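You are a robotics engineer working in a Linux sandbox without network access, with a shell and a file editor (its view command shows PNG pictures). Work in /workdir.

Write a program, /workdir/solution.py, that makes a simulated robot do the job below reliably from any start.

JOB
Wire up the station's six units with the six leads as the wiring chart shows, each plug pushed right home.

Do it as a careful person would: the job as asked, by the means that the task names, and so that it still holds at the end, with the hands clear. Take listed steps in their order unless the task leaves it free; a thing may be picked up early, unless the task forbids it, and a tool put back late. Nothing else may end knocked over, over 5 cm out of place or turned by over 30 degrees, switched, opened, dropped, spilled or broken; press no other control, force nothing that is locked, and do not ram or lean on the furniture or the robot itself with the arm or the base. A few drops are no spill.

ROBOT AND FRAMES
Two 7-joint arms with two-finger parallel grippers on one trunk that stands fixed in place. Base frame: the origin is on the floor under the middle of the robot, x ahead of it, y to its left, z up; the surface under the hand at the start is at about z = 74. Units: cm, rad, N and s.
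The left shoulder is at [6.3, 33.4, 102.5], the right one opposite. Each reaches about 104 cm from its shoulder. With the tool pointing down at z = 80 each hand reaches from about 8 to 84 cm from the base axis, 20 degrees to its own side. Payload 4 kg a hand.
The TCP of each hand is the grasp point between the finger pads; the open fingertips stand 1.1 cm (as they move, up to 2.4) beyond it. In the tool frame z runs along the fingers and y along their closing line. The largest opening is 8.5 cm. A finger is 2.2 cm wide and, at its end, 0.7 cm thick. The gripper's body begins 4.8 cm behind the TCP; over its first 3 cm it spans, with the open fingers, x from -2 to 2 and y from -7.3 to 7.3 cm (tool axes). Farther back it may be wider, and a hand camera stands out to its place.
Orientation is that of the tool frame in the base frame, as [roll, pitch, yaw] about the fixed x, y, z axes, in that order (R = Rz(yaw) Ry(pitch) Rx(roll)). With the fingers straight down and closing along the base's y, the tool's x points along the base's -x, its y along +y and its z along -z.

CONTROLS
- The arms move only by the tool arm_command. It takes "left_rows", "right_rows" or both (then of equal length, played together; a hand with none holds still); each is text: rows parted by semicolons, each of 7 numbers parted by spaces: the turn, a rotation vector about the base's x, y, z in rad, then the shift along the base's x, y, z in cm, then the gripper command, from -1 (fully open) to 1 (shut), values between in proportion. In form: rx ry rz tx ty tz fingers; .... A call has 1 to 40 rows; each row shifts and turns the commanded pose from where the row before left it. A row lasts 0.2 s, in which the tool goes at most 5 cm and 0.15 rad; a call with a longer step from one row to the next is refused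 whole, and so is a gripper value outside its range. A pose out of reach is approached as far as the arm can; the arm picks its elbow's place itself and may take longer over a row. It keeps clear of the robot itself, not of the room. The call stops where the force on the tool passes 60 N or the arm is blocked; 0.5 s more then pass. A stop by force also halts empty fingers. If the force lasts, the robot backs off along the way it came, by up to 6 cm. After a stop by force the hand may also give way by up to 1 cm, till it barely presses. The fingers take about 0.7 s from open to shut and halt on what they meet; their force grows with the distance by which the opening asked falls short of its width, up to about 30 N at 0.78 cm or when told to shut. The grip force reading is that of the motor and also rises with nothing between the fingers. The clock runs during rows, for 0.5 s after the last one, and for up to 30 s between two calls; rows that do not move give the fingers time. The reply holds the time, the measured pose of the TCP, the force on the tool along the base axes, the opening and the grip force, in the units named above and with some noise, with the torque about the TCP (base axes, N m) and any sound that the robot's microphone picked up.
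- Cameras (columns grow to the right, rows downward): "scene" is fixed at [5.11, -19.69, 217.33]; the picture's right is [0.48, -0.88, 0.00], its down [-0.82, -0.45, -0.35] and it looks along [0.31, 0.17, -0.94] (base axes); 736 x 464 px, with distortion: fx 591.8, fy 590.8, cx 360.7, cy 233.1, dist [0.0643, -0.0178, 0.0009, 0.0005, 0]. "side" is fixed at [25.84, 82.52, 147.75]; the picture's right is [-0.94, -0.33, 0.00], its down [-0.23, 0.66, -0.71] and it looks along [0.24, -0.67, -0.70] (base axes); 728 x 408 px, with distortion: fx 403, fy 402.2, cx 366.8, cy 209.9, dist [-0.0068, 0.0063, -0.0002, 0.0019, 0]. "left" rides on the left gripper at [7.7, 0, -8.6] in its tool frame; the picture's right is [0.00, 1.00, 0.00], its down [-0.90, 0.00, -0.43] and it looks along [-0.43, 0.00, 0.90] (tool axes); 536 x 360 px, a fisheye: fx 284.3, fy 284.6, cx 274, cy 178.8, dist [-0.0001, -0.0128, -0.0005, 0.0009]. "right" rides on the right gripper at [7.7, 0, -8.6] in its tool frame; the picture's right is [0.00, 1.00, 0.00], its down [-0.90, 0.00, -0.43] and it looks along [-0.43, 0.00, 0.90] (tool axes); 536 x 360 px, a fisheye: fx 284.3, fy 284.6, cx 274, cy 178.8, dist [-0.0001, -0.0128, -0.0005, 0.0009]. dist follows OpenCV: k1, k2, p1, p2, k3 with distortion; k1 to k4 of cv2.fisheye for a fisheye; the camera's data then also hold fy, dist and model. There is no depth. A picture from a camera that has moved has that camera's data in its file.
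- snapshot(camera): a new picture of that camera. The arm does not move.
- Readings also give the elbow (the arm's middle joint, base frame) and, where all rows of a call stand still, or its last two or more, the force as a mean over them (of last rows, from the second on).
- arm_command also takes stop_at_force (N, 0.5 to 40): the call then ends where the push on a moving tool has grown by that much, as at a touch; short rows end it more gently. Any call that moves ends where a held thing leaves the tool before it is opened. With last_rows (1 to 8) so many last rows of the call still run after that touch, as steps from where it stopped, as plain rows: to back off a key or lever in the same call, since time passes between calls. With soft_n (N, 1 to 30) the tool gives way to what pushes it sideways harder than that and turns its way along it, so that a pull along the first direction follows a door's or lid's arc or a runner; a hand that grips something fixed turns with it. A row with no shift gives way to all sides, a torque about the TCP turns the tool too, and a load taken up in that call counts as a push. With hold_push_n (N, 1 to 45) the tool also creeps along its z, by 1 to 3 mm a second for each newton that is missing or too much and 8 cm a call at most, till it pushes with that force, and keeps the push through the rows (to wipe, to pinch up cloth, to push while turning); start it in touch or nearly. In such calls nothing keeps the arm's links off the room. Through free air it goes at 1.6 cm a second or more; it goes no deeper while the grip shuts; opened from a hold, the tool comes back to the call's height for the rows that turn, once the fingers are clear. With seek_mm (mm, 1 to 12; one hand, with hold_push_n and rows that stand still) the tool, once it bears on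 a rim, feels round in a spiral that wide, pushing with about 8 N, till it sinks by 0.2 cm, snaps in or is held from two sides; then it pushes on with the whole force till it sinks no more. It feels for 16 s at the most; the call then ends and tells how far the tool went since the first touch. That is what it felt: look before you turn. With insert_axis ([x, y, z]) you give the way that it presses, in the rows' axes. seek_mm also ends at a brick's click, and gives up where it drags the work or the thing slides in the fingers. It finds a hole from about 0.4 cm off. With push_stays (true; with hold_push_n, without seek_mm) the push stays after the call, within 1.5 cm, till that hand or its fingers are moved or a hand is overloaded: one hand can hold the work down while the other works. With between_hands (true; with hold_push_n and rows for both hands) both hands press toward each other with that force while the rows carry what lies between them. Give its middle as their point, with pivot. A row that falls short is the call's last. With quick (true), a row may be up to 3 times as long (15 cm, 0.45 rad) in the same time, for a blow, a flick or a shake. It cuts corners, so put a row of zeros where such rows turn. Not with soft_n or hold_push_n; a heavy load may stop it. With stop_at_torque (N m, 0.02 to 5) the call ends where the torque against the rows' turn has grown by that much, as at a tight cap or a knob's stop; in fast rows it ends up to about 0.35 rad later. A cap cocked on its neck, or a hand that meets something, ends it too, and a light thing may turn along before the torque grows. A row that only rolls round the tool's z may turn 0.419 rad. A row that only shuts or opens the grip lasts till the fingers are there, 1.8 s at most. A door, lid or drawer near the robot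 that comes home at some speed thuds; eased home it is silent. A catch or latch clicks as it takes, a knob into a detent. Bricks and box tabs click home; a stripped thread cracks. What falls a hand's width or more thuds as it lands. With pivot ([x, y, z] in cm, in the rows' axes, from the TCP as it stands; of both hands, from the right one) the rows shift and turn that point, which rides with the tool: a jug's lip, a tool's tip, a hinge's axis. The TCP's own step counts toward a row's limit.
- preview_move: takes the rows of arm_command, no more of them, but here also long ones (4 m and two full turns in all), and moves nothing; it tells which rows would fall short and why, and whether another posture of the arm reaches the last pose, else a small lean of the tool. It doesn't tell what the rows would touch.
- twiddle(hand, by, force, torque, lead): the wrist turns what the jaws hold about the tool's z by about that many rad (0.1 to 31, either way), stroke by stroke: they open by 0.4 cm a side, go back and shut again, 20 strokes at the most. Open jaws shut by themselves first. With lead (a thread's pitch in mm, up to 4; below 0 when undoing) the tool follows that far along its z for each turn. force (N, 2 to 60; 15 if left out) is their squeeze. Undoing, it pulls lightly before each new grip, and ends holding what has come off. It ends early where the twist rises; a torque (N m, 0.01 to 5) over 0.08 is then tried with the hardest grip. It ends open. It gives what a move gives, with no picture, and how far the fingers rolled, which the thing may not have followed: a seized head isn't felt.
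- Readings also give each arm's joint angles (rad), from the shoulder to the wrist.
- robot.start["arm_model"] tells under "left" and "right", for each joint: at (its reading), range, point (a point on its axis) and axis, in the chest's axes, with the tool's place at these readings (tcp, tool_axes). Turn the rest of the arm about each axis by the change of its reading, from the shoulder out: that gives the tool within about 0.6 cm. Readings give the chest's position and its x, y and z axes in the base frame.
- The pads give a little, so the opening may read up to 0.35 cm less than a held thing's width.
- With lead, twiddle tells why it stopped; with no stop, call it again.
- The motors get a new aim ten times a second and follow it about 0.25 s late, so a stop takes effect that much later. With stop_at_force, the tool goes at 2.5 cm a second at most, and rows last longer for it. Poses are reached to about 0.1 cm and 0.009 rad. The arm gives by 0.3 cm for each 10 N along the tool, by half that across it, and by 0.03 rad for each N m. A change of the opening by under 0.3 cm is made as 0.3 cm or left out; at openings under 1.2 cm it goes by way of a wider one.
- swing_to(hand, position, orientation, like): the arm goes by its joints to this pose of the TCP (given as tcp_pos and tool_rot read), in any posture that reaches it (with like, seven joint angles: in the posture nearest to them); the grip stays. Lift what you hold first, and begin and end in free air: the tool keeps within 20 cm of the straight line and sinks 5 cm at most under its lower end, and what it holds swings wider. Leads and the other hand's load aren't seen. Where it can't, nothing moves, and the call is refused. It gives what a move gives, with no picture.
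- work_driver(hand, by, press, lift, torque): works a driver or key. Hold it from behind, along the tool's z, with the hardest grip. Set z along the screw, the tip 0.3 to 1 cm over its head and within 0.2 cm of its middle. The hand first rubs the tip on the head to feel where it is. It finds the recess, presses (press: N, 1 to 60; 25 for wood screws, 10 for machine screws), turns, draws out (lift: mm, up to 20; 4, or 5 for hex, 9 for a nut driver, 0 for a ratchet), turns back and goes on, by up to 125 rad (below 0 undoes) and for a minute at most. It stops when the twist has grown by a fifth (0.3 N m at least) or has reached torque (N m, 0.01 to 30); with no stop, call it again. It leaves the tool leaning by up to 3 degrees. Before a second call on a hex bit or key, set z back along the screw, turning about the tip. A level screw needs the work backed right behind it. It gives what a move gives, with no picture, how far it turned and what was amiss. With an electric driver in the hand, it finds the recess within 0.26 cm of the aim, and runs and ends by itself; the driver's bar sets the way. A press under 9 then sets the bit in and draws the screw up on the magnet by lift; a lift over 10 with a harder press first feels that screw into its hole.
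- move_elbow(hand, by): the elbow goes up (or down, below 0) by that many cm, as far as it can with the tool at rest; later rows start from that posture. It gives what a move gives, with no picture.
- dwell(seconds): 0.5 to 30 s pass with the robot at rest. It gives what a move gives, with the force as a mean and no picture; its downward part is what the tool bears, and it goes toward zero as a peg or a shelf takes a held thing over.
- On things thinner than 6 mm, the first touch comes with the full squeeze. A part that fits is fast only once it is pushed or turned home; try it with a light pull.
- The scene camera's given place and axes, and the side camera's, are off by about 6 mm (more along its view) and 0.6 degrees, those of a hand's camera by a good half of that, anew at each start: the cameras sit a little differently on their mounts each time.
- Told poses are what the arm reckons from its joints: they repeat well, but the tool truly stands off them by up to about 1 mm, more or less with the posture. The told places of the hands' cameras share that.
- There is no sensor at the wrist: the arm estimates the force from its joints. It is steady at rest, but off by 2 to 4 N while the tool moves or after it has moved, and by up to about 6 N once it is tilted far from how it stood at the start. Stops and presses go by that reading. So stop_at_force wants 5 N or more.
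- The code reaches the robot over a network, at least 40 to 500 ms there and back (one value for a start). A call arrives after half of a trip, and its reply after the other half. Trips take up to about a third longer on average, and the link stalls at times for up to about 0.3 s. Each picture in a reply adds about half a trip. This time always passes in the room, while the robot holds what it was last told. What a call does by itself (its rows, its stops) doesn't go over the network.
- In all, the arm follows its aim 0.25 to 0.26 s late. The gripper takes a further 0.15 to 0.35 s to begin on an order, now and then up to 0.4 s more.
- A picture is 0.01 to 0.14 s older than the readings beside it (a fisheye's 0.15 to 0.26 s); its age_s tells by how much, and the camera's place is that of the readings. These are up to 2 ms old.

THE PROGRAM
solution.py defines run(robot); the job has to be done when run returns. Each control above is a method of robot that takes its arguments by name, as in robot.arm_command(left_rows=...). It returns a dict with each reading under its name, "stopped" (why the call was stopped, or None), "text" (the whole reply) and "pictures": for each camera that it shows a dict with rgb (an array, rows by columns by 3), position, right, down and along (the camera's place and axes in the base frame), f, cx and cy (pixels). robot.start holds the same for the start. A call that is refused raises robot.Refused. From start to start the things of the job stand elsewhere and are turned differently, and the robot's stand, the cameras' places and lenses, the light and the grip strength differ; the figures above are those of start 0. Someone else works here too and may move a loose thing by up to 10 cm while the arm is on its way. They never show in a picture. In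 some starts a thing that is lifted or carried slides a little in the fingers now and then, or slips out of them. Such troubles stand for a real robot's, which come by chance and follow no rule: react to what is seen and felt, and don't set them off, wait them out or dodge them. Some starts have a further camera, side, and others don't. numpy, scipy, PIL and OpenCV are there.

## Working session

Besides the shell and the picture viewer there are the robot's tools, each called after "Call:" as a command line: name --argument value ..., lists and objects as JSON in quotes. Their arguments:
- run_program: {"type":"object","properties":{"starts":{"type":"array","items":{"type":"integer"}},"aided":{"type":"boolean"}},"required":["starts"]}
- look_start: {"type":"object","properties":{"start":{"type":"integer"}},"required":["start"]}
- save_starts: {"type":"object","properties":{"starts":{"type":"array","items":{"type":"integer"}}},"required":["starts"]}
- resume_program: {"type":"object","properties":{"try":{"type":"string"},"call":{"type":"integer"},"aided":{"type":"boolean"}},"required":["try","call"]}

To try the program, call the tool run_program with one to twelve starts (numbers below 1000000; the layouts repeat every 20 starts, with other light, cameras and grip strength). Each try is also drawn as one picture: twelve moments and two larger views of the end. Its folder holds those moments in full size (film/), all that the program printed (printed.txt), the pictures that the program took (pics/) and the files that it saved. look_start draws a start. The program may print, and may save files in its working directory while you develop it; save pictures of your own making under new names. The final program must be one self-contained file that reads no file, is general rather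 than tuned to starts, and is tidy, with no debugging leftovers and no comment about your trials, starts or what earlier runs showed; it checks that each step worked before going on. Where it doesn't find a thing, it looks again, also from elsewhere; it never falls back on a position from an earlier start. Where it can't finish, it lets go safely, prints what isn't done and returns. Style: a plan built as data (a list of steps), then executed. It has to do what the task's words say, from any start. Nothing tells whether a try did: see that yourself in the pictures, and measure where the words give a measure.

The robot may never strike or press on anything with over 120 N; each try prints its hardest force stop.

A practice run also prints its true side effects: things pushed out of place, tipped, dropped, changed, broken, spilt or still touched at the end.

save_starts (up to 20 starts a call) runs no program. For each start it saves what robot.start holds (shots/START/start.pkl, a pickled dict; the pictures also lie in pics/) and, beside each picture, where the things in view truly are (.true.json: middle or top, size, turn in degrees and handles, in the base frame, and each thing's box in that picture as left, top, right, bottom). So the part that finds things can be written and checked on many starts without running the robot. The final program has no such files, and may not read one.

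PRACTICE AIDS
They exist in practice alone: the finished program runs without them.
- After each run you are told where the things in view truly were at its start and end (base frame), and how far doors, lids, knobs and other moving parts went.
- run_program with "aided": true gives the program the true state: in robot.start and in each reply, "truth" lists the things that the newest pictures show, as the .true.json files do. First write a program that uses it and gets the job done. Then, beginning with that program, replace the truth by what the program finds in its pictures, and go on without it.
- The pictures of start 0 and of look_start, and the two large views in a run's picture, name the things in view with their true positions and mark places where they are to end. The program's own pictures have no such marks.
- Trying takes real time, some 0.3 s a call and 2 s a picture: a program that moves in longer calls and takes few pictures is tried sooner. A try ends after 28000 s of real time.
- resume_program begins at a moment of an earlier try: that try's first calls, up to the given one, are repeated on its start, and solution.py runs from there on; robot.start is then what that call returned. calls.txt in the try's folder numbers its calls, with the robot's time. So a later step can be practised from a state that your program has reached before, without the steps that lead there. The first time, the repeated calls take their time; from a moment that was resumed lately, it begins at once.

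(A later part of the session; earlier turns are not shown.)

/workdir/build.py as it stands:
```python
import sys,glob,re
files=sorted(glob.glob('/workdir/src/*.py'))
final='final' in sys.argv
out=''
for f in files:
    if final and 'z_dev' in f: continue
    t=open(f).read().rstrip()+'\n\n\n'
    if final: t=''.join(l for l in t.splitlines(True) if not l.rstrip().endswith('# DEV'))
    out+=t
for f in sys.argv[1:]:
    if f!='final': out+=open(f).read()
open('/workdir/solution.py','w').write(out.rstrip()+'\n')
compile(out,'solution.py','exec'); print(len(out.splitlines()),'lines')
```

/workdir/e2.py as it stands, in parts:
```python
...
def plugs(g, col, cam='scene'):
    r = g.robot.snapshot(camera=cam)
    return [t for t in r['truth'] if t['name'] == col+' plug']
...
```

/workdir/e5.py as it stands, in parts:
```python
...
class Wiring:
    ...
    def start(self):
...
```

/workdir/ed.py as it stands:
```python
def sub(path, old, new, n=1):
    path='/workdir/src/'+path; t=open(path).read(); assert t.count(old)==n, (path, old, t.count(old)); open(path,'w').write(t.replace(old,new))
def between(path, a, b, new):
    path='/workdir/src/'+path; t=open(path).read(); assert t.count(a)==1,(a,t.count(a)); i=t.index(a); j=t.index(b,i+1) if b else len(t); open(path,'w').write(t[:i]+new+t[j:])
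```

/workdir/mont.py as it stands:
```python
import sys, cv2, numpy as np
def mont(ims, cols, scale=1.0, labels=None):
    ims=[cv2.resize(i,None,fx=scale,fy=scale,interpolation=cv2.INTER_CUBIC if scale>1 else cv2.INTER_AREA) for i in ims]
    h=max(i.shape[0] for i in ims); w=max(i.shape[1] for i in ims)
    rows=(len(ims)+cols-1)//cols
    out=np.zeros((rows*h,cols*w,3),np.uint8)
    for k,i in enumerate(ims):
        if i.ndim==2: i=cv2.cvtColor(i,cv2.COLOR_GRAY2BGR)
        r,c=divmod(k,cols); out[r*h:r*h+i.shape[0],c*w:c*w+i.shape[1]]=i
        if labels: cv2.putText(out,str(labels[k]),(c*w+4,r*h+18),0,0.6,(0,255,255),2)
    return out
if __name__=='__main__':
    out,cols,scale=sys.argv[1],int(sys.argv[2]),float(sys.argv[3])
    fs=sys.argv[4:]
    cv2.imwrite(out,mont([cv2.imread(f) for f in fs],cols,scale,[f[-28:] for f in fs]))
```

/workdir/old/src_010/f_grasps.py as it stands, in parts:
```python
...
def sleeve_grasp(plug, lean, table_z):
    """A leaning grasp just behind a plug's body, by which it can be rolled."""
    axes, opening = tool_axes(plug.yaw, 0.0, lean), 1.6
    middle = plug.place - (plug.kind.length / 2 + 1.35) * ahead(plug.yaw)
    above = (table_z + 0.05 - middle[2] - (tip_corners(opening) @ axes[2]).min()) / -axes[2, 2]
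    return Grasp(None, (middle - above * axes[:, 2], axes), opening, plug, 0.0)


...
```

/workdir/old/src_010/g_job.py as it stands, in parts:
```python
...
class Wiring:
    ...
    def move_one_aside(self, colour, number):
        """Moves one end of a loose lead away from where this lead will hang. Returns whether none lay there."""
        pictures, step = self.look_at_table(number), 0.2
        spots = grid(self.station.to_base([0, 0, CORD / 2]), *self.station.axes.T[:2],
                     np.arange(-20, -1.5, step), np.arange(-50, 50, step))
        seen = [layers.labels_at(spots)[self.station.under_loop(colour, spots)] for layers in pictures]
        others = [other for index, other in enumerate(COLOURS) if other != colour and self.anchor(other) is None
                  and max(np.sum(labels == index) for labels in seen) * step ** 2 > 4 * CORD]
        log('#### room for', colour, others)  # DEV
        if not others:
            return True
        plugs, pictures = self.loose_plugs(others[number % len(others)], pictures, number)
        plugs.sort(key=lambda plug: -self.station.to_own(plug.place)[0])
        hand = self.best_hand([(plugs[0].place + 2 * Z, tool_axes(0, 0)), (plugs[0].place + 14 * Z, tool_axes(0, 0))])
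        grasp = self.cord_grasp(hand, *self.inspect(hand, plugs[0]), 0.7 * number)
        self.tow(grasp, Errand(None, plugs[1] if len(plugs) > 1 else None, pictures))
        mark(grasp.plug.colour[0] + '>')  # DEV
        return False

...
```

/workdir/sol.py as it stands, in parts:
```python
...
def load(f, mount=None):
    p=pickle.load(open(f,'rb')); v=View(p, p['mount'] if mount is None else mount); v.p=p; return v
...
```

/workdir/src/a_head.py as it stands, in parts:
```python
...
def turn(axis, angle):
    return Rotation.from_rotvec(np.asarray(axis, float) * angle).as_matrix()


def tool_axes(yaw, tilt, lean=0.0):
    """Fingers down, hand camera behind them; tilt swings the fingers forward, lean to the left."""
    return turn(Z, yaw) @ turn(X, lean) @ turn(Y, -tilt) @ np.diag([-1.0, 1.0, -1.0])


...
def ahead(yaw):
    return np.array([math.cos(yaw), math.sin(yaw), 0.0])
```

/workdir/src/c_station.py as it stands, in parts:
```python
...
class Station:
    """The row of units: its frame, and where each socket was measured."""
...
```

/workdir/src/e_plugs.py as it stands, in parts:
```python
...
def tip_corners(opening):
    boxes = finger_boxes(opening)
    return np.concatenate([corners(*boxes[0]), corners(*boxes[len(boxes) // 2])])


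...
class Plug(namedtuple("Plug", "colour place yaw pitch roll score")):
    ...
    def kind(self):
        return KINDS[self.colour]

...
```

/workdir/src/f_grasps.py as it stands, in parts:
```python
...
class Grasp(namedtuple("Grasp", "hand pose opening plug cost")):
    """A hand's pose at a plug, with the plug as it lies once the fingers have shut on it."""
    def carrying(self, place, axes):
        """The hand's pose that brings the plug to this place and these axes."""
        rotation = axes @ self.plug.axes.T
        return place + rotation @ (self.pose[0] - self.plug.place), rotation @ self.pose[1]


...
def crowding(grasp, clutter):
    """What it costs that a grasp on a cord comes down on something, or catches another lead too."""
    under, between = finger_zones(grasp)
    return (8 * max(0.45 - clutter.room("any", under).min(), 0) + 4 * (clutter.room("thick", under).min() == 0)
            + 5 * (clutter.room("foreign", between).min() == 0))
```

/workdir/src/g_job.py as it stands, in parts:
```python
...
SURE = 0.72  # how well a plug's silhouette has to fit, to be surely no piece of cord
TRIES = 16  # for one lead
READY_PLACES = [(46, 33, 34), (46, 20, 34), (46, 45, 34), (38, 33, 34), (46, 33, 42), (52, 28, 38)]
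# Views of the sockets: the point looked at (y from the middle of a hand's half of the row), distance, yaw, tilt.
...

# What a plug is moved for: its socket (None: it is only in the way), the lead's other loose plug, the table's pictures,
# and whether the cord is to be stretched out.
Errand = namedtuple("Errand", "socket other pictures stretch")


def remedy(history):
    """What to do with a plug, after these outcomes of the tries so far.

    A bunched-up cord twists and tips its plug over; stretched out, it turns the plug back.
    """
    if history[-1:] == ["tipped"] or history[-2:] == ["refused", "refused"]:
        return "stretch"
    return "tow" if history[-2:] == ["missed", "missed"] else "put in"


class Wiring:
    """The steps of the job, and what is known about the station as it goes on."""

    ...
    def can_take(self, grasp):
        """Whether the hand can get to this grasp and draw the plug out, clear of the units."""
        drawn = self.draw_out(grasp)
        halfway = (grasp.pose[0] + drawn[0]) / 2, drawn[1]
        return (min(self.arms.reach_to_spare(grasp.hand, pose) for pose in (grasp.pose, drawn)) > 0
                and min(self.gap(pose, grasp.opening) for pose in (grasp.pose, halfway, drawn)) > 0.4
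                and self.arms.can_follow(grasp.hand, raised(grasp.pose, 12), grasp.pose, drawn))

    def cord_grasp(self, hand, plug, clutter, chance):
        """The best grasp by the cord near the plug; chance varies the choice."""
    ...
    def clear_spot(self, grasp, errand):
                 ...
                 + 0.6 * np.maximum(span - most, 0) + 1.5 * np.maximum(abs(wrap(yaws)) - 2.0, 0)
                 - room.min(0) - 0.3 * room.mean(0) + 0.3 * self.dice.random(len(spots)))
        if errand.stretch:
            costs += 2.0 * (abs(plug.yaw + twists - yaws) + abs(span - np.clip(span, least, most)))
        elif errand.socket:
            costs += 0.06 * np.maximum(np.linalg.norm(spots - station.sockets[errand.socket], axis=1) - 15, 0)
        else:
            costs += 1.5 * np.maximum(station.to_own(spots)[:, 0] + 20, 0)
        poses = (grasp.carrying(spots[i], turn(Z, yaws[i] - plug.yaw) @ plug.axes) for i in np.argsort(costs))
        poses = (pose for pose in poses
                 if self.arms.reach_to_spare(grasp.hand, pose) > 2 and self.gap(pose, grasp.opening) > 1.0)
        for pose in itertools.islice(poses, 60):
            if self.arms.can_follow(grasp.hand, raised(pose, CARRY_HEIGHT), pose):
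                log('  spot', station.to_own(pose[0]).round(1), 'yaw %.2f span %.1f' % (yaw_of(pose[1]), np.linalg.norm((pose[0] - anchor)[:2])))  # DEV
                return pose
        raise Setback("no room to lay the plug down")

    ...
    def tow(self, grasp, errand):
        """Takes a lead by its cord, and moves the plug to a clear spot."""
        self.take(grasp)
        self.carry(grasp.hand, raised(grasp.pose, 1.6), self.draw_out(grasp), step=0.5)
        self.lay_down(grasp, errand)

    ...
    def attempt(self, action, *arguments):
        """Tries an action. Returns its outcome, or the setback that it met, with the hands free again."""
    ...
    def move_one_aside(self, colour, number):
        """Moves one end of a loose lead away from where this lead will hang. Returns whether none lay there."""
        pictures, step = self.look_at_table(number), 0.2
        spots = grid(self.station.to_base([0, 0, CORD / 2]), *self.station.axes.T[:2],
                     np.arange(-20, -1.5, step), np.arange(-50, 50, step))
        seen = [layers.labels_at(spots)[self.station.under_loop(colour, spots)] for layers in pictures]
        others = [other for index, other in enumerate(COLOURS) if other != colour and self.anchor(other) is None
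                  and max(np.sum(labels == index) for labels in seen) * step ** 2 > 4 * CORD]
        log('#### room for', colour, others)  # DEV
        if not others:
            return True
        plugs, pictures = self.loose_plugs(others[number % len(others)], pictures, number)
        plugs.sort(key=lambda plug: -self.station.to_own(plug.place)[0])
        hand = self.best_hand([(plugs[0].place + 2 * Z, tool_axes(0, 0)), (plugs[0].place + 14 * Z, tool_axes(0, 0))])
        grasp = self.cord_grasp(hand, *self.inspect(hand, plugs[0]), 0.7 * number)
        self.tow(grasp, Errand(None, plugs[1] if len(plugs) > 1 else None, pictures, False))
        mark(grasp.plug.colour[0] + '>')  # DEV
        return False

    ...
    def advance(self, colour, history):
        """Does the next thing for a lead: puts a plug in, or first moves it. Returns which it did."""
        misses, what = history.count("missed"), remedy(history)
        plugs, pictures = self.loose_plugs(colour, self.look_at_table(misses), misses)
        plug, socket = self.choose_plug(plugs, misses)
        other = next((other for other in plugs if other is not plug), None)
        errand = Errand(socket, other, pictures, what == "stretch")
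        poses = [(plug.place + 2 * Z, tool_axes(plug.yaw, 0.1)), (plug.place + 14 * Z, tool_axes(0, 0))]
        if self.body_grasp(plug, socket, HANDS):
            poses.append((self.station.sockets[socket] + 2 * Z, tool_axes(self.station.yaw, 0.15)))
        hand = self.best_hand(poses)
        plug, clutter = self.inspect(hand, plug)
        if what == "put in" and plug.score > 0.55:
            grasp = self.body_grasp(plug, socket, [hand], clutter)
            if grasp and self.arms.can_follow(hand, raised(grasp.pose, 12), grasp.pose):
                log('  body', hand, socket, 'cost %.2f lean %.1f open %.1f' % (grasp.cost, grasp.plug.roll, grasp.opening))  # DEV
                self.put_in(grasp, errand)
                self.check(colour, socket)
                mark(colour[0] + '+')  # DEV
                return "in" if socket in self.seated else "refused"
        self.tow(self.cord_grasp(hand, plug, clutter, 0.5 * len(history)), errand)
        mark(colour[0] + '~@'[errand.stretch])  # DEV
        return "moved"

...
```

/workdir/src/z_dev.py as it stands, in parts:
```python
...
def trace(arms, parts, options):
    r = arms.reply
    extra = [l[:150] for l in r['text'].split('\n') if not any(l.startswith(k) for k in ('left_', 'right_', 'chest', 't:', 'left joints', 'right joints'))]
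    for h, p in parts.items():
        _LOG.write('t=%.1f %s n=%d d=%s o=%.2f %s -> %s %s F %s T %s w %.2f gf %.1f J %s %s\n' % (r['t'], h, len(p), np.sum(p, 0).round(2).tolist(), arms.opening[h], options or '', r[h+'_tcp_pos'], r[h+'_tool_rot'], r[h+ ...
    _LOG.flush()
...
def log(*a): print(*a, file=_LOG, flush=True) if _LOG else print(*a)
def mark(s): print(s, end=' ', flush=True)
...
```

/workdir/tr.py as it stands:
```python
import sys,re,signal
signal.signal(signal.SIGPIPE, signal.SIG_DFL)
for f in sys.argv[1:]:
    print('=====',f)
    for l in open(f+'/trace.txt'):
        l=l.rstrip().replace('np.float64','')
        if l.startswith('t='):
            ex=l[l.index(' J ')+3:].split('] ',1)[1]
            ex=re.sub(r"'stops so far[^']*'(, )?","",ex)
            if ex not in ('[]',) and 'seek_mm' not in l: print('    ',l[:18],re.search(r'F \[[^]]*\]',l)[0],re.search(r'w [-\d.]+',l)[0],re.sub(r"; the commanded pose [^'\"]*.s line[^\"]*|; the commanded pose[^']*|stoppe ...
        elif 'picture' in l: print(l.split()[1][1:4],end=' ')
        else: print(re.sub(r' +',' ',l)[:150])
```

```bash
cd /workdir && cat crop.py; grep -n "def roll_over" -A45 old/src_010/g_job.py; grep -n "def sleeve_grasp" -A25 old/src_010/*.py | cut -d- -f3- ; grep -n "def remedy" -A16 old/src_010/g_job.py
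```

```text
# crop.py dir size n...: crops round the latest inspected plug, or the TCP for hand pictures
exec(open('sol.py').read())
import sys
d='runs/'+sys.argv[1]; R=int(sys.argv[2]); ims=[];names=[]
for n in map(int,sys.argv[3:]):
    f=glob.glob(d+'/p%03d_*.pkl'%n)[0]; v=load(f)
    if 'over' in f or 'aside' in f:
        k=max(int(g[-6:-3]) for g in glob.glob(d+'/plug*.pk') if int(g[-6:-3])<=n+1); c=v.pixel(pickle.load(open(d+'/plug%03d.pk'%k,'rb'))[0][1])
    elif 'seated' in f: c=v.pixel(v.place-21*Z+3*X)
    else: c=v.pixel(v.p['tcp']+2*v.p['tool'][:,2])
    c=c.astype(int); im=np.pad(v.p['rgb'],((R,R),(R,R),(0,0)))[c[1]:c[1]+2*R,c[0]:c[0]+2*R]
    ims.append(im[::-1,::-1,::-1].copy()); names.append(f.split('/')[-1][:-4])
cv2.imwrite('v.png',mont(ims,5,140/R,names))
346:    def roll_over(self, grasp, way):
347-        """Takes a plug by its sleeve and rolls it so far that it comes to lie on its next face."""
348-        hand, plug = grasp.hand, grasp.plug
349-        self.take(grasp)
350-        rolled = grasp.carrying(np.array([*plug.place[:2], self.station.origin[2] + 1.5]),
351-                                plug.axes @ turn(X, 1.1 * way))
352-        self.carry(hand, raised(grasp.pose, 2.5), raised(rolled, 1.5))
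353-        self.arms.creep(hand, rolled)
354-        TAG[0] = 'rolled'; self.arms.look(hand)  # DEV
355-        self.release(hand, grasp.opening)
356-
357-    def push_home(self, grasp, socket):
358-        """Feels the held plug into the socket and pushes. Returns whether it snapped in or holds fast."""
359-        arms, hand, kind, inward = self.arms, grasp.hand, grasp.plug.kind, self.station.axes[:, 0]
360-        before = self.at_socket(grasp, socket, kind.nose[0] + 0.4)
361-        nose = self.station.sockets[socket] - 0.4 * inward - before[0]
362-        arms.heard("snap")
363-        for width in (5, 9):
364-            arms.reach(hand, before, step=1.0)
365-            arms.rest(hand, 2, hold_push_n=PUSH, seek_mm=width, insert_axis=inward.tolist(), pivot=nose.tolist())
366-            log('  seek', 'snap' in arms.sounds, (arms.pose(hand)[0] - self.at_socket(grasp, socket)[0]).round(2))  # DEV
367-            if arms.heard("snap"):
368-                return True
369-            place, axes = arms.aim[hand]
370-            arms.move(hand, (place + 3.5 * inward, axes), step=0.25, stop_at_force=PUSH)
371-            log('  push', 'snap' in arms.sounds, (arms.pose(hand)[0] - self.at_socket(grasp, socket)[0]).round(2))  # DEV
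372-            if arms.heard("snap"):
373-                return True
374-            TAG[0] = 'nosnap'; arms.look(hand)  # DEV
375-            place, axes = arms.aim[hand]
376-            if arms.move(hand, (place - 2.0 * inward, axes), step=0.25, stop_at_force=TOUCH) and arms.width(hand) > 0.5:
377-                log('  holds')  # DEV
378-                arms.move(hand, (place + 3.5 * inward, axes), step=0.25, stop_at_force=PUSH)
379-                return True
380-            if arms.width(hand) < 0.5:
381-                raise Setback("the plug slipped out of the fingers")
382-        return False
383-
384-    def put_in(self, grasp, errand):
385-        """Takes a plug by its body and seats it. A plug that does not go in is laid down again."""
386-        hand, kind, socket = grasp.hand, grasp.plug.kind, errand.socket
387-        width = self.take(grasp)
388-        if not kind.round and kind.height - 0.13 < width < (kind.width + kind.height) / 2:
389-            raise Setback("the plug lies on its side", "on an edge" if abs(grasp.plug.roll) > 0.3 else "on its side")
390-        if not kind.round and kind.width + 0.22 < width < math.hypot(kind.width, kind.height) + 0.1:
391-            raise Setback("the plug stands on an edge", "on an edge")
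old/src_010/f_grasps.py:54:def sleeve_grasp(plug, lean, table_z):
    """A leaning grasp just behind a plug's body, by which it can be rolled."""
    axes, opening = tool_axes(plug.yaw, 0.0, lean), 1.6
    middle = plug.place - (plug.kind.length / 2 + 1.35) * ahead(plug.yaw)
    above = (table_z + 0.05 - middle[2] - (tip_corners(opening) @ axes[2]).min()) / -axes[2, 2]
    return Grasp(None, (middle - above * axes[:, 2], axes), opening, plug, 0.0)


def cord_grasps(plug, spots, table_z):
    """All ways to take a lead at the spots (place, direction, thickness), so as to move the plug."""
    grasps = []
    for (place, direction, thickness), way, skew, tilt in itertools.product(
            spots, (0, math.pi), (0.0, 0.4, -0.4, 0.8, -0.8), (0.0, 0.35)):
        yaw = wrap(direction + way + skew)
        axes, opening = tool_axes(yaw, tilt), (thickness + 1.1) / math.cos(skew) + 2.2 * abs(math.tan(skew))
        tcp = place - (fingertip(opening) * axes[:, 2] + (0.7 if tilt else 0.0) * axes[:, 0])
        tcp[2] = table_z - 0.08 - (tip_corners(opening) @ axes[2]).min()
        distance = np.linalg.norm((place - plug.place)[:2])
        cost = (0.25 * abs(distance - 2.8) + 1.5 * abs(skew) + 2 * tilt + 0.2 * abs(yaw)
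                + (0.5 if math.cos(yaw - plug.yaw) < 0 else 0.0))
        if abs(yaw) < 2.4:
            grasps.append(Grasp(None, (tcp, axes), opening, plug, cost))
    return grasps


class Clutter:
20:def remedy(colour, history):
21-    """What to do with a plug, after these outcomes of the tries so far."""
22-    last, refusals = history[-1] if history else None, history.count("refused")
23-    if last == "on its side" or (last == "refused" and not KINDS[colour].round
24-                                 and (refusals > 1 or "rolled" in history)):
25-        return "roll", (-1) ** refusals
26-    if last == "on an edge":
27-        return [("tow", 0), ("put in", 1), ("put in", -1)][history.count(last) % 3]
28-    return ("tow", 0) if history[-2:] == ["missed", "missed"] else ("put in", 0)
29-
30-
31-class Wiring:
32-    """The steps of the job, and what is known about the station as it goes on."""
33-
34-    def __init__(self, robot):
35-        self.robot, self.arms = robot, Arms(robot)
36-        self.station, self.seated = None, set()
```

```bash
cd /workdir && cat pv.py; ls runs/020_start2 | grep -E 'p(08[4-9]|09[0-9]|10[0-5])'; python3 pv.py v.png 3 1.0 runs/020_start2/p{082,088,090,091,092,094,101,102,103}_*.pkl
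```

```text
import sys,pickle,cv2,glob
from mont import mont
out,cols,scale=sys.argv[1],int(sys.argv[2]),float(sys.argv[3])
fs=sys.argv[4:]
cv2.imwrite(out,mont([pickle.load(open(f,'rb'))['rgb'][::-1,::-1,::-1].copy() for f in fs],cols,scale,[f.split('/')[-1] for f in fs]))
p084_left_survey.pkl
p085_right_survey.pkl
p086_left_survey.pkl
p087_right_survey.pkl
p088_left_over.pkl
p089_left_aside.pkl
p090_left_shut.pkl
p091_left_tow.pkl
p092_left_survey.pkl
p093_right_survey.pkl
p094_left_over.pkl
p095_left_aside.pkl
p096_left_shut.pkl
p097_left_survey.pkl
p098_right_survey.pkl
p099_left_over.pkl
p100_left_aside.pkl
p101_left_shut.pkl
p102_left_tow.pkl
p103_left_survey.pkl
p104_right_survey.pkl
p105_left_over.pkl
```

View /workdir/v.png

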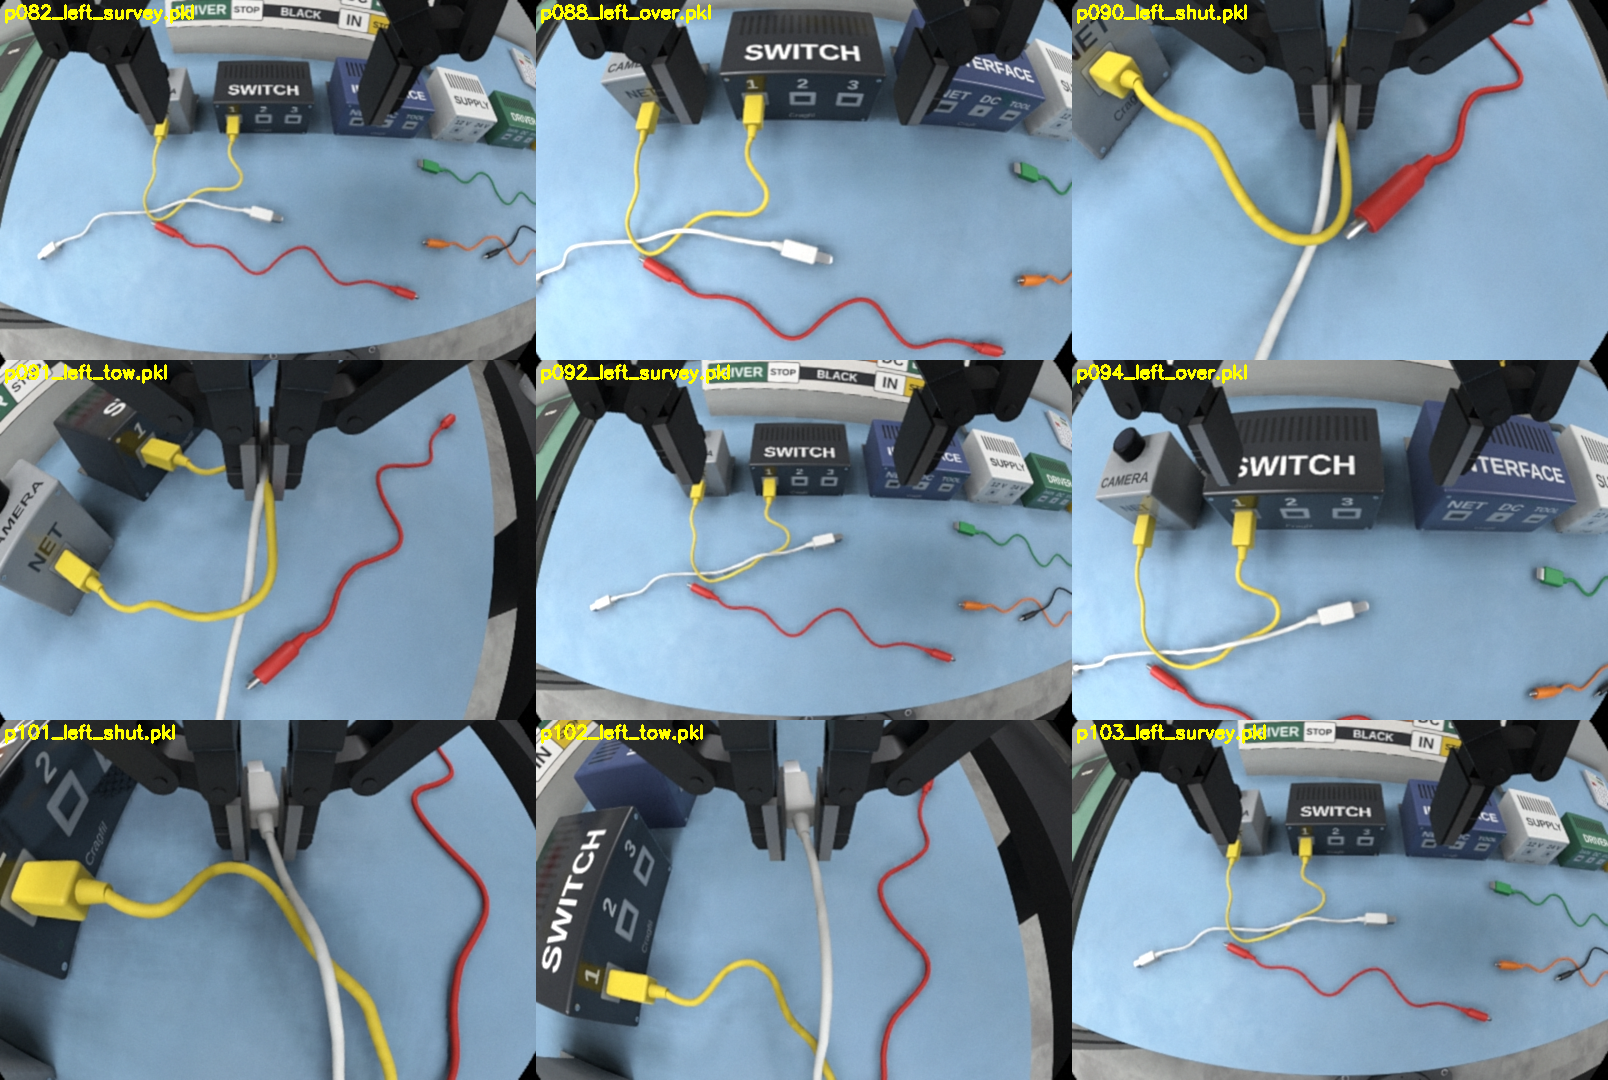

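```bash
cd /workdir && python3 crop.py 020_start2 35 14 15 20 21 94 95 99 100 77 78 96 107 79 66 80
```

```text
(no output)
```

View /workdir/v.png

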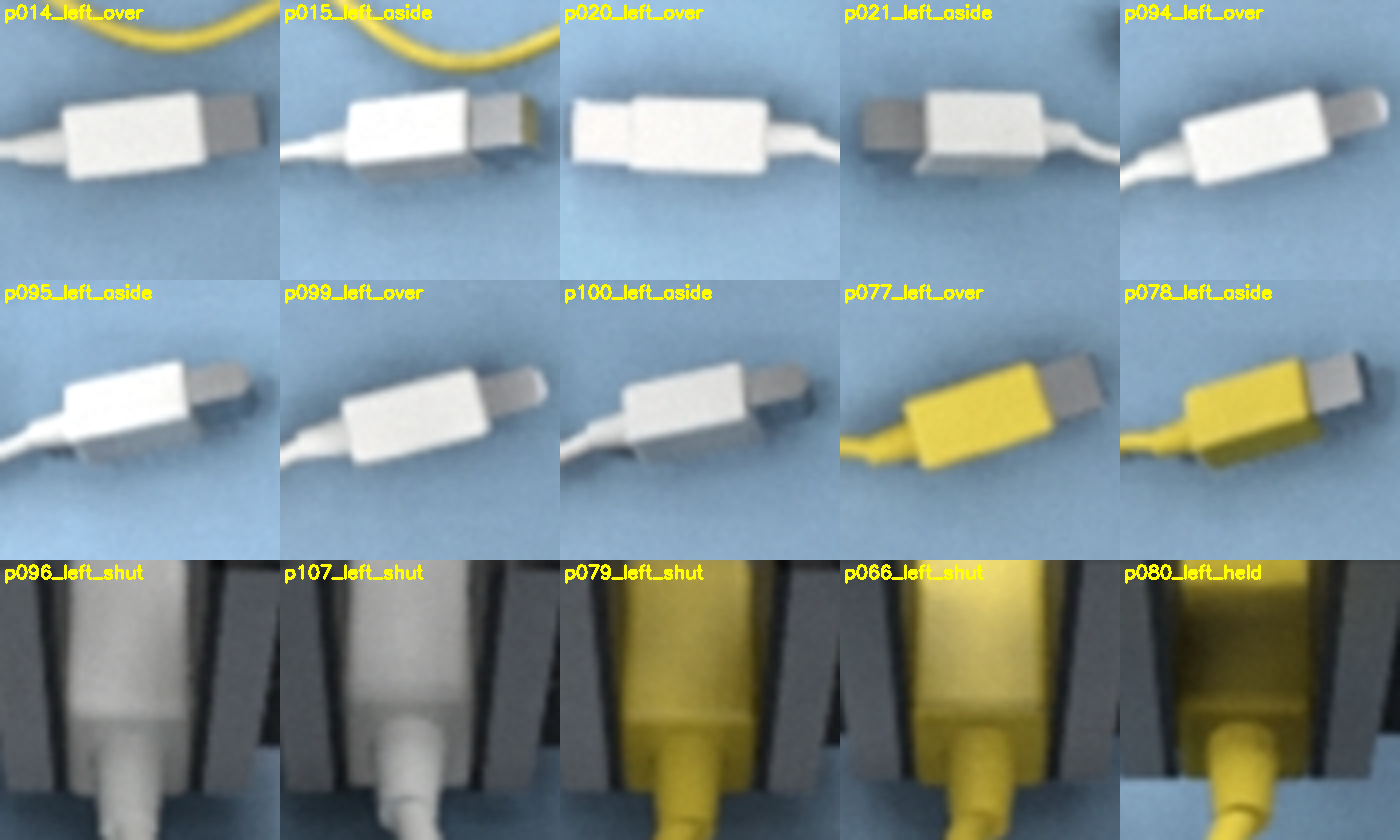

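```bash
cd /workdir && cat e10.py; cat runs/020_start9/printed.txt; cat runs/020_start15/printed.txt; for s in 9 15; do python3 tr.py runs/020_start$s | grep -E "##|cord|width|spot|SETBACK|body" | cut -c1-130 | sed -n 1,42p; done; grep -n "def advance" -A40 old/src_010/g_job.py
```

```text
MOUNT=np.array([[-0.32199, 0.16173, 0.15106, -0.00339, -0.00683, -0.00097], [0.05227, -0.24196, 0.65458, -0.00023, 0.00227, 0.00383]])

def run(robot):
    w = Wiring(robot)
    w.station = Station(56.8, -1.5, 0.0, 74.0)
    w.arms.mount = dict(left=MOUNT[0], right=MOUNT[1])
    w.seated = {("CAMERA", "NET"), ("SWITCH", "1"), ("INTERFACE", "NET")}
    w.attempt(w.connect, 'white')
y~ !(plug does not lie flat) y@ !(plug does not lie flat) y@ !(plug does not lie flat) y@ !(plug does not lie flat) y@ !(plug does not lie flat) y@ !(plug does not lie flat) y@ !(plug does not lie flat) y@ !(plug does not lie flat) Could not connect the yellow lead: the plug does not lie flat.
y> w~ w+ w~ w+ g~ g+ g~ g+ Not plugged in: yellow in CAMERA NET, yellow in SWITCH 1, red in SUPPLY 12 V, red in INTERFACE DC, orange in SUPPLY 24 V, orange in DRIVER DC, black in DRIVER STOP, black in STOP LAMP IN
t 873.6
w> y~ y+ !(lead caught or slipped) POP y+ y~ !(plug does not lie flat) y@ !(plug does not lie flat) y@ !(plug does not lie flat) y@ !(plug does not lie flat) y@ !(plug does not lie flat) y@ !(plug does not lie flat) Could not connect the yellow lead: the plug does not lie flat.
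w~ w+ w~ w+ g~ g+ g~ g+ Not plugged in: yellow in SWITCH 1, red in SUPPLY 12 V, red in INTERFACE DC, orange in SUPPLY 24 V, orange in DRIVER DC, black in DRIVER STOP, black in STOP LAMP IN
t 1097.4
012 013 #### room for yellow []
014 015 ## yellow [([-6.5, 40.2], 1.45, 0.83), ([-8.6, 8.1], -1.59, 0.83)]
 cord left cost 3.85 open 3.4 [-8.8 28.4 2.5] yaw 1.49
018  width 0.27
 spot [-11. 29.2 2.5] yaw 1.60 span 21.3
019 020 021 ## yellow [([-9.1, 8.1], -1.4, 0.81), ([-7.8, 40.9], 1.3, 0.81)]
 body left ('CAMERA', 'NET') cost 0.00 lean 0.0 open 2.9
024  width 1.41
 SETBACK Setback('the plug does not lie flat')
025 026 ## yellow [([-9.1, 8.1], -1.41, 0.81), ([-7.7, 41.0], 1.32, 0.81)]
 cord left cost 1.00 open 1.7 [-8.6 37.7 2.4] yaw 1.17
029  width 0.61
 spot [-11. 38.5 2.4] yaw 1.43 span 30.5
030 031 032 ## yellow [([-9.2, 9.2], -1.47, 0.81), ([-10.8, 42.1], 1.5, 0.8)]
 body left ('CAMERA', 'NET') cost 0.00 lean 0.0 open 2.9
035  width 1.41
 SETBACK Setback('the plug does not lie flat')
036 037 ## yellow [([-9.0, 9.3], -1.47, 0.81), ([-10.7, 42.2], 1.51, 0.81)]
 cord left cost 1.31 open 2.8 [-11. 38.9 2.3] yaw 1.76
040  width 0.65
 spot [-13.7 38.9 2.3] yaw 1.91 span 30.0
042 043 ## yellow [([-9.1, 10.0], -1.58, 0.82), ([-15.1, 42.2], 1.95, 0.81)]
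 body left ('CAMERA', 'NET') cost 0.00 lean 0.0 open 2.9
046  width 1.41
 SETBACK Setback('the plug does not lie flat')
047 048 ## yellow [([-9.1, 10.0], -1.58, 0.81), ([-15.1, 42.1], 1.95, 0.81)]
 cord left cost 1.35 open 1.7 [-13.2 36.7 2.4] yaw 1.90
051  width 0.27
 spot [-11.2 37.4 2.4] yaw 1.53 span 27.5
052 053 054 ## yellow [([-8.9, 10.5], -1.42, 0.81), ([-10.9, 43.3], 1.54, 0.8)]
 body left ('CAMERA', 'NET') cost 0.00 lean 0.0 open 2.9
057  width 1.41
 SETBACK Setback('the plug does not lie flat')
058 059 ## yellow [([-9.0, 10.5], -1.43, 0.81), ([-10.8, 43.3], 1.53, 0.81)]
 cord left cost 1.48 open 1.8 [-10.9 40.1 2.4] yaw 1.41
062  width 0.61
 spot [-15.6 43.1 2.4] yaw 1.57 span 33.3
063 064 065 ## yellow [([-9.7, 14.2], -1.33, 0.82), ([-16.0, 46.5], 1.64, 0.82)]
 body left ('CAMERA', 'NET') cost 0.00 lean 0.0 open 2.9
068  width 1.41
 SETBACK Setback('the plug does not lie flat')
069 070 ## yellow [([-9.6, 14.2], -1.33, 0.82), ([-16.0, 46.5], 1.63, 0.82)]
012 013 #### room for yellow ['white']
## white [([-13.8, 36.8], 1.52, 0.8), ([-14.1, 3.8], -1.52, 0.82)]
 cord left cost 0.45 open 1.8 [-14.2 33.2 2.4] yaw 1.43
016  width 0.68
 spot [-19.8 34.2 2.4] yaw 1.61 span 30.8
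017 018 019 #### room for yellow []
020 021 ## yellow [([-0.5, 33.7], 1.37, 0.89), ([-3.5, 1.5], -1.58, 0.81)]
 cord left cost 11.51 open 5.1 [-3.5 23.4 2.2] yaw 0.41
024  width 0.27
 spot [-9.2 24. 2.2] yaw 0.66 span 23.2
026 027 ## yellow [([-1.3, 31.6], 0.82, 0.9), ([-7.2, 2.3], -1.08, 0.85)]
 body left ('SWITCH', '1') cost 0.00 lean 0.0 open 2.9
030  width 1.49
033 034 ## yellow [([-1.9, 34.3], -0.59, 0.84)]
 cord left cost 2.35 open 3.3 [-11.5 33.7 2.3] yaw -0.56
037  width 0.24
 SETBACK Setback('the lead caught or slipped')
041 042 ## yellow [([-3.7, 27.1], -0.27, 0.87), ([-4.8, 38.3], -0.37, 0.83)]
 body left ('CAMERA', 'NET') cost 0.00 lean 0.0 open 2.9
045  width 1.49
048 049 ## yellow [([-3.9, 25.4], -0.01, 0.88)]
 cord left cost 2.01 open 3.3 [-11.7 27.3 2.3] yaw -0.59
052  width 0.32
 spot [-15.4 18.2 2.3] yaw -1.00 span 20.5
054 055 ## yellow [([-11.3, 13.0], -1.05, 0.81)]
 body left ('SWITCH', '1') cost 0.00 lean 0.0 open 2.9
058  width 1.4
 SETBACK Setback('the plug does not lie flat')
059 060 ## yellow [([-11.0, 13.1], -1.03, 0.86)]
 cord left cost 0.52 open 1.8 [-12.7 16.4 2.4] yaw -1.23
063  width 0.24
 spot [-9.7 14.8 2.4] yaw -1.75 span 23.2
064 065 066 ## yellow [([-9.0, 12.4], -0.99, 0.87)]
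 body left ('SWITCH', '1') cost 0.00 lean 0.0 open 2.9
069  width 1.4
 SETBACK Setback('the plug does not lie flat')
070 071 ## yellow [([-8.8, 12.6], -0.98, 0.86)]
 cord left cost 0.97 open 1.9 [-11.3 17. 2.4] yaw -0.94
074  width 0.19
 spot [-9.7 16.6 2.4] yaw -1.50 span 21.4
075 076 077 ## yellow [([-8.6, 12.6], -0.96, 0.88)]
 body left ('SWITCH', '1') cost 0.00 lean 0.0 open 2.9
510:    def advance(self, colour, history):
511-        """Does the next thing for a lead: puts a plug in, or first moves it or rolls it. Returns which it did."""
512-        misses, (what, way) = history.count("missed"), remedy(colour, history)
513-        plugs, pictures = self.loose_plugs(colour, self.look_at_table(misses), misses)
514-        plug, socket = self.choose_plug(plugs, misses)
515-        errand = Errand(socket, next((other for other in plugs if other is not plug), None), pictures)
516-        poses = [(plug.place + 2 * Z, tool_axes(plug.yaw, 0.1)), (plug.place + 14 * Z, tool_axes(0, 0))]
517-        if self.body_grasp(plug, socket, HANDS):
518-            poses.append((self.station.sockets[socket] + 2 * Z, tool_axes(self.station.yaw, 0.15)))
519-        hand = self.best_hand(poses)
520-        plug, clutter = self.inspect(hand, plug)
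521-        if what == "roll" and self.station.to_own(plug.place)[0] < -8:
522-            grasp = sleeve_grasp(plug, -0.25 * way, self.station.origin[2])._replace(hand=hand)
523-            if self.arms.can_follow(hand, raised(grasp.pose, 12), grasp.pose):
524-                self.roll_over(grasp, way)
525-                mark(colour[0] + '@')  # DEV
526-                return "rolled"
527-        if what == "put in" and plug.score > 0.55:
528-            if way:
529-                plug = plug._replace(place=np.array([*plug.place[:2], self.station.origin[2] + 0.95]),
530-                                     roll=way * EDGE_ROLL)
531-            grasp = self.body_grasp(plug, socket, [hand], clutter)
532-            if grasp and self.arms.can_follow(hand, raised(grasp.pose, 12), grasp.pose):
533-                log('  body', hand, socket, 'cost %.2f lean %.1f open %.1f' % (grasp.cost, grasp.plug.roll, grasp.opening))  # DEV
534-                self.put_in(grasp, errand)
535-                self.check(colour, socket)
536-                mark(colour[0] + '+')  # DEV
537-                return "in" if socket in self.seated else "refused"
538-        self.tow(self.cord_grasp(hand, plug, clutter, 0.5 * len(history)), errand)
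539-        mark(colour[0] + '~')  # DEV
540-        return "moved"
541-
542-    def connect(self, colour):
543-        """Puts both plugs of a lead in."""
544-        history, trouble = [], Setback("the plugs cannot be brought to their sockets")
545-        for _ in range(TRIES):
546-            if not self.free_sockets(colour):
547-                return
548-            outcome = self.attempt(self.advance, colour, history)
549-            if isinstance(outcome, Setback):
550-                outcome, trouble = outcome.sort, outcome
```

```bash
cd /workdir && cat > st.py <<'EOF'
import glob,re,sys,numpy as np
for d in sorted(sum([glob.glob('runs/%s_*'%r) for r in sys.argv[1:]],[])):
    out=[];col=None;pl=[]
    for l in open(d+'/trace.txt'):
        if l.startswith('## '):
            col=l.split()[1]; pl=[np.array(p[0]) for p in eval(l.split(' ',2)[2])]
        m=re.match(r'  cord \w+ cost ([\d.]+) open ([\d.]+) \[ *([-\d.]+) +([-\d.]+)',l)
        if m and col in('yellow','white','green'):
            p=np.array([float(m[3]),float(m[4])]); dd=min([np.linalg.norm(p-q) for q in pl] or [99])
            out.append('%s%.0f%s'%(col[0],dd,'/%s'%m[1][:3] if dd>5 else ''))
        if 'SETBACK' in l: out.append('!'+l.split("'")[1][-12:])
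    print(d[5:],' '.join(out))
EOF
python3 st.py 008 010
```

```text
008_start0 w7/1.1 w7/1.4
008_start12 w7/1.2 !on something g4
008_start13 w3 w5
008_start17 w7/2.6 w3 g6/2.3
008_start18 w7/1.7 w3
008_start3 
008_start6 w3
008_start7 w5 y2 !t or slipped w4
010_start21 
010_start22 w3 w5 y6/6.6 y7/7.9 y4 w9/1.9 ! on its side ! on its side ! on its side ! on its side ! on its side ! on its side ! on its side !s on an edge !t on nothing
010_start23 
010_start25 
010_start28 !es not go in !t or slipped
010_start29 
010_start30 w11/3.3
010_start31 w4
010_start34 
010_start35 w5/0.9 y12/8.4
010_start36 
010_start39 y11/3.0
```

```bash
cd /workdir && cp -r src old/src_020 && python3 - <<'EOF'
from ed import *
between('g_job.py','# What a plug is moved for','class Wiring:','''# What a plug is moved for: its socket (None: it is only in the way), the lead's other loose plug, the table's pictures,
# whether the cord is to be stretched out, and by how much the plug is to be rolled.
Errand = namedtuple("Errand", "socket other pictures stretch roll", defaults=(False, 0.0))


def remedy(history):
    """What to do with a plug, after these outcomes of the tries so far, and which way to roll it.

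    A bunched-up cord twists and tips its plug over; stretched out, it mostly turns the plug back. If not, the plug
    is rolled. Which of its faces is the top does not show, so it is rolled one way first and then back beyond.
    """
    if history[-1:] == ["tipped"] or history[-2:] == ["refused", "refused"]:
        return "stretch", (0, 1, -1, -1, 1, 1)[history.count("stretched") % 6]
    return "tow" if history[-2:] == ["missed", "missed"] else "put in", 0


''')
sub('g_job.py','''        poses = (grasp.carrying(spots[i], turn(Z, yaws[i] - plug.yaw) @ plug.axes) for i in np.argsort(costs))
''','''        poses = (grasp.carrying(spots[i] + 0.5 * abs(errand.roll) * Z,
                                turn(Z, yaws[i] - plug.yaw) @ plug.axes @ turn(X, errand.roll))
                 for i in np.argsort(costs))
''')
sub('g_job.py','''        misses, what = history.count("missed"), remedy(history)
''','''        misses, (what, way) = history.count("missed"), remedy(history)
''')
sub('g_job.py','''        self.tow(self.cord_grasp(hand, plug, clutter, 0.5 * len(history)), errand)
        mark(colour[0] + '~@'[errand.stretch])  # DEV
        return "moved"
''','''        grasp = sleeve_grasp(plug, -0.25 * way, self.station.origin[2])._replace(hand=hand)
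        log('  sleeve', way, crowding(grasp, clutter))  # DEV
        if errand.stretch and not plug.kind.round and crowding(grasp, clutter) < 4 and self.can_take(grasp):
            self.tow(grasp, errand._replace(roll=ROLL * way))
            mark(colour[0] + '@%d' % way)  # DEV
            return "stretched"
        self.tow(self.cord_grasp(hand, plug, clutter, 0.5 * len(history)), errand)
        mark(colour[0] + '~@'[errand.stretch])  # DEV
        return "moved"
''')
sub('g_job.py','Errand(None, plugs[1] if len(plugs) > 1 else None, pictures, False)','Errand(None, plugs[1] if len(plugs) > 1 else None, pictures)')
sub('g_job.py','TRIES = 16  # for one lead\n','TRIES = 20  # for one lead\nROLL = 1.15  # a plug that is rolled this far comes to lie on its next face\n')
sub('f_grasps.py','def cord_grasps(','''def sleeve_grasp(plug, lean, table_z):
    """A leaning grasp just behind a plug's body, by which it can be rolled."""
    axes, opening = tool_axes(plug.yaw, 0.0, lean), 1.6
    middle = plug.place - (plug.kind.length / 2 + 1.35) * ahead(plug.yaw)
    above = (table_z + 0.05 - middle[2] - (tip_corners(opening) @ axes[2]).min()) / -axes[2, 2]
    return Grasp(None, (middle - above * axes[:, 2], axes), opening, plug, 0.0)


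def cord_grasps(''')
EOF
for s in 2 9 15; do echo == $s; grep -n "sockets \[" runs/020_start$s/trace.txt; python3 - <<EOF
import pickle,glob,numpy as np
f=sorted(glob.glob('runs/020_start$s/p*_survey.pkl'))[-2:]
print({pickle.load(open(g,'rb'))['hand']:pickle.load(open(g,'rb'))['mount'].round(5).tolist() for g in f})
EOF
done; head -5 runs/020_start2/calls.txt; grep -n "t=" runs/020_start2/trace.txt | sed -n 1,2p | cut -c1-100; for s in 2 9 15; do grep -m1 -B3 -A8 "does not lie flat" runs/020_start$s/trace.txt | cut -c1-60; done
```

```text
== 2
39:sockets [56.81 -1.42 73.99] -0.0001 13
{'left': [0.09178, -0.62697, 0.30383, 0.00937, -0.00147, 0.00268], 'right': [0.18016, -0.00355, -0.11189, -0.001, 0.00407, -0.00288]}
== 9
39:sockets [ 66.86 -16.43  74.01] 0.0003 13
{'left': [0.2643, -0.21026, 0.76233, -0.00474, 0.00126, 0.00251], 'right': [-0.07915, -0.04734, -0.23852, -0.00223, 0.00157, 0.00079]}
== 15
39:sockets [66.78 -1.45 73.97] 0.0002 13
{'left': [0.32218, -0.16768, -0.63622, -0.00523, -0.00245, -0.00112], 'right': [-0.22972, -0.29318, -0.48766, -0.00655, -0.00117, 0.00526]}
1 12.2 s swing_to
2 26.0 s swing_to
3 28.1 s arm_command
4 28.5 s snapshot
5 29.1 s snapshot
2:t=28.1 left n=5 d=[0.0, 0.05, -0.01, -3.48, -10.57, -7.01] o=8.50  -> [42.52, 22.41, 101.0] [3.138
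3:t=28.1 right n=5 d=[0.0, 0.05, -0.0, -3.73, 7.51, -6.96] o=8.50  -> [42.27, -25.53, 101.02] [3.138
t=619.9 left n=1 d=[0.0, 0.0, 0.0, 0.0, 0.0, 0.0] o=0.00  ->
   picture p096_left_shut.pkl
  width 1.39
  SETBACK Setback('the plug does not lie flat') 
t=621.6 left n=1 d=[0.0, 0.0, 0.0, 0.0, 0.0, 0.0] o=2.39  ->
t=623.0 left n=3 d=[0.0, 0.0, 0.0, -0.07, 0.29, 2.99] o=2.39
t=624.5 left n=3 d=[0.0, 0.0, 0.0, 0.0, 0.0, 10.37] o=2.39  
t=627.7 left n=12 d=[0.1, 0.13, 1.32, -7.2, 2.26, 11.03] o=8
t=627.7 right n=12 d=[0.0, 0.05, -0.0, 1.96, 26.58, -2.98] o
   picture p097_left_survey.pkl
   picture p098_right_survey.pkl
## white [([-7.1, 20.7], -1.24, 0.73), ([-17.4, 52.7], 1.91,
t=116.6 left n=1 d=[0.0, 0.0, 0.0, 0.0, 0.0, 0.0] o=0.00  ->
   picture p024_left_shut.pkl
  width 1.41
  SETBACK Setback('the plug does not lie flat') 
t=117.9 left n=1 d=[0.0, 0.0, 0.0, 0.0, 0.0, 0.0] o=2.41  ->
t=119.2 left n=4 d=[0.0, 0.0, 0.0, -0.06, -0.29, 2.99] o=2.4
t=120.4 left n=3 d=[0.0, 0.0, 0.0, 0.0, 0.0, 10.37] o=2.41  
t=123.3 left n=12 d=[-0.1, 0.13, -1.36, -6.79, -15.94, 11.03
t=123.3 right n=12 d=[-0.0, 0.05, 0.0, 12.03, 11.57, -2.96] 
   picture p025_left_survey.pkl
   picture p026_right_survey.pkl
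## yellow [([-9.1, 8.1], -1.41, 0.81), ([-7.7, 41.0], 1.32, 
t=372.1 left n=1 d=[0.0, 0.0, 0.0, 0.0, 0.0, 0.0] o=0.00  ->
   picture p058_left_shut.pkl
  width 1.4
  SETBACK Setback('the plug does not lie flat') 
t=374.1 left n=1 d=[0.0, 0.0, 0.0, 0.0, 0.0, 0.0] o=2.40  ->
t=375.7 left n=4 d=[0.0, 0.0, 0.0, -0.14, 0.26, 2.99] o=2.40
t=377.9 left n=3 d=[0.0, 0.0, 0.0, 0.0, 0.0, 10.37] o=2.40  
t=381.0 left n=10 d=[0.08, 0.14, 1.07, -2.97, 10.15, 11.03] 
t=381.0 right n=10 d=[-0.0, 0.05, 0.0, 11.94, 26.55, -2.99] 
   picture p059_left_survey.pkl
   picture p060_right_survey.pkl
## yellow [([-11.0, 13.1], -1.03, 0.86)]
```

```bash
cd /workdir && grep -E " 624.5 s" runs/020_start2/calls.txt; grep -E " 120.4 s" runs/020_start9/calls.txt; grep -E " 377.9 s" runs/020_start15/calls.txt
cat > e13.py <<'EOF'
CASES = {
 624: ((56.81, -1.42, -0.0001, 73.99), {'left': [0.09178, -0.62697, 0.30383, 0.00937, -0.00147, 0.00268], 'right': [0.18016, -0.00355, -0.11189, -0.001, 0.00407, -0.00288]}, {("CAMERA", "NET"), ("SWITCH", "1")}, 'white'),
 120: ((66.86, -16.43, 0.0003, 74.01), {'left': [0.2643, -0.21026, 0.76233, -0.00474, 0.00126, 0.00251], 'right': [-0.07915, -0.04734, -0.23852, -0.00223, 0.00157, 0.00079]}, set(), 'yellow'),
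 377: ((66.78, -1.45, 0.0002, 73.97), {'left': [0.32218, -0.16768, -0.63622, -0.00523, -0.00245, -0.00112], 'right': [-0.22972, -0.29318, -0.48766, -0.00655, -0.00117, 0.00526]}, {("CAMERA", "NET")}, 'yellow'),
}
def run(robot):
    w = Wiring(robot)
    t = robot.start['t']
    st, mount, seated, colour = CASES[min(CASES, key=lambda k: abs(k - t))]
    w.station = Station(*st)
    w.arms.mount = {k: np.array(v) for k, v in mount.items()}
    w.seated = seated
    try: w.attempt(w.connect, colour)
    except TimeUp: print('TIME UP')
    print(w.seated, w.arms.reply['t'])
EOF
python3 build.py e13.py
```

```text
351 624.5 s arm_command
72 120.4 s arm_command
198 377.9 s arm_command
1478 lines
```

Call:
resume_program --try "020_start9" --call 72 --aided true

```text
start 9: the program ran to its end; ended at 367 s after 168 calls; force stops 0; side effects: none; picture: runs/021_start9/film.png
truly, at the start (base frame, cm): yellow lead middle [59.3, 7.6, 74.3]; yellow plug middle [60.4, 23.9, 74.7], turned -4.0 degrees; yellow plug middle [58.2, -8.6, 74.7], turned 176.0 degrees; white lead middle [48.9, 9.9, 74.3]; white plug middle [45.9, 25.8, 74.7], turned 11.0 degrees; white plug middle [52.3, -6.0, 74.7], turned -169.0 degrees; red lead middle [45.2, -2.6, 74.2]; red plug middle [45.2, 13.3, 74.6], turned 1.0 degrees; red plug middle [45.7, -18.7, 74.6], turned -179.0 degrees; green lead middle [59.6, -41.3, 74.2]; green plug middle [57.0, -25.6, 74.5], turned 9.0 degrees; green plug middle [62.1, -57.1, 74.5], turned -171.0 degrees; orange lead middle [50.9, -37.3, 74.2]; orange plug middle [49.1, -21.4, 74.6], turned 7.0 degrees; orange plug middle [52.8, -53.1, 74.6], turned -173.0 degrees; black lead middle [48.5, -45.0, 74.2]
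truly, at the end (base frame, cm): yellow lead middle [56.6, 15.2, 77.3]; yellow plug middle [65.5, 21.5, 78.0], turned 90.0 degrees; yellow plug middle [65.5, 11.5, 78.0], turned 90.0 degrees; white lead middle [48.9, 9.9, 74.3]; white plug middle [45.9, 25.8, 74.7], turned 11.0 degrees; white plug middle [52.3, -6.0, 74.7], turned -169.0 degrees; red lead middle [45.2, -2.6, 74.2]; red plug middle [45.2, 13.3, 74.6], turned 1.0 degrees; red plug middle [45.7, -18.7, 74.6], turned -179.0 degrees; green lead middle [59.6, -41.3, 74.2]; green plug middle [57.0, -25.6, 74.5], turned 9.0 degrees; green plug middle [62.1, -57.1, 74.5], turned -171.0 degrees; orange lead middle [50.9, -37.3, 74.2]; orange plug middle [49.1, -21.4, 74.6], turned 7.0 degrees; orange plug middle [52.8, -53.1, 74.6], turned -173.0 degrees; black lead middle [48.5, -45.0, 74.2]
!(plug does not lie flat) y@0 !(plug does not lie flat) !(lead caught or slipped) !(plug does not lie flat) y@1 y+ y+ {('SWITCH', '1'), ('CAMERA', 'NET')} 367.3
```

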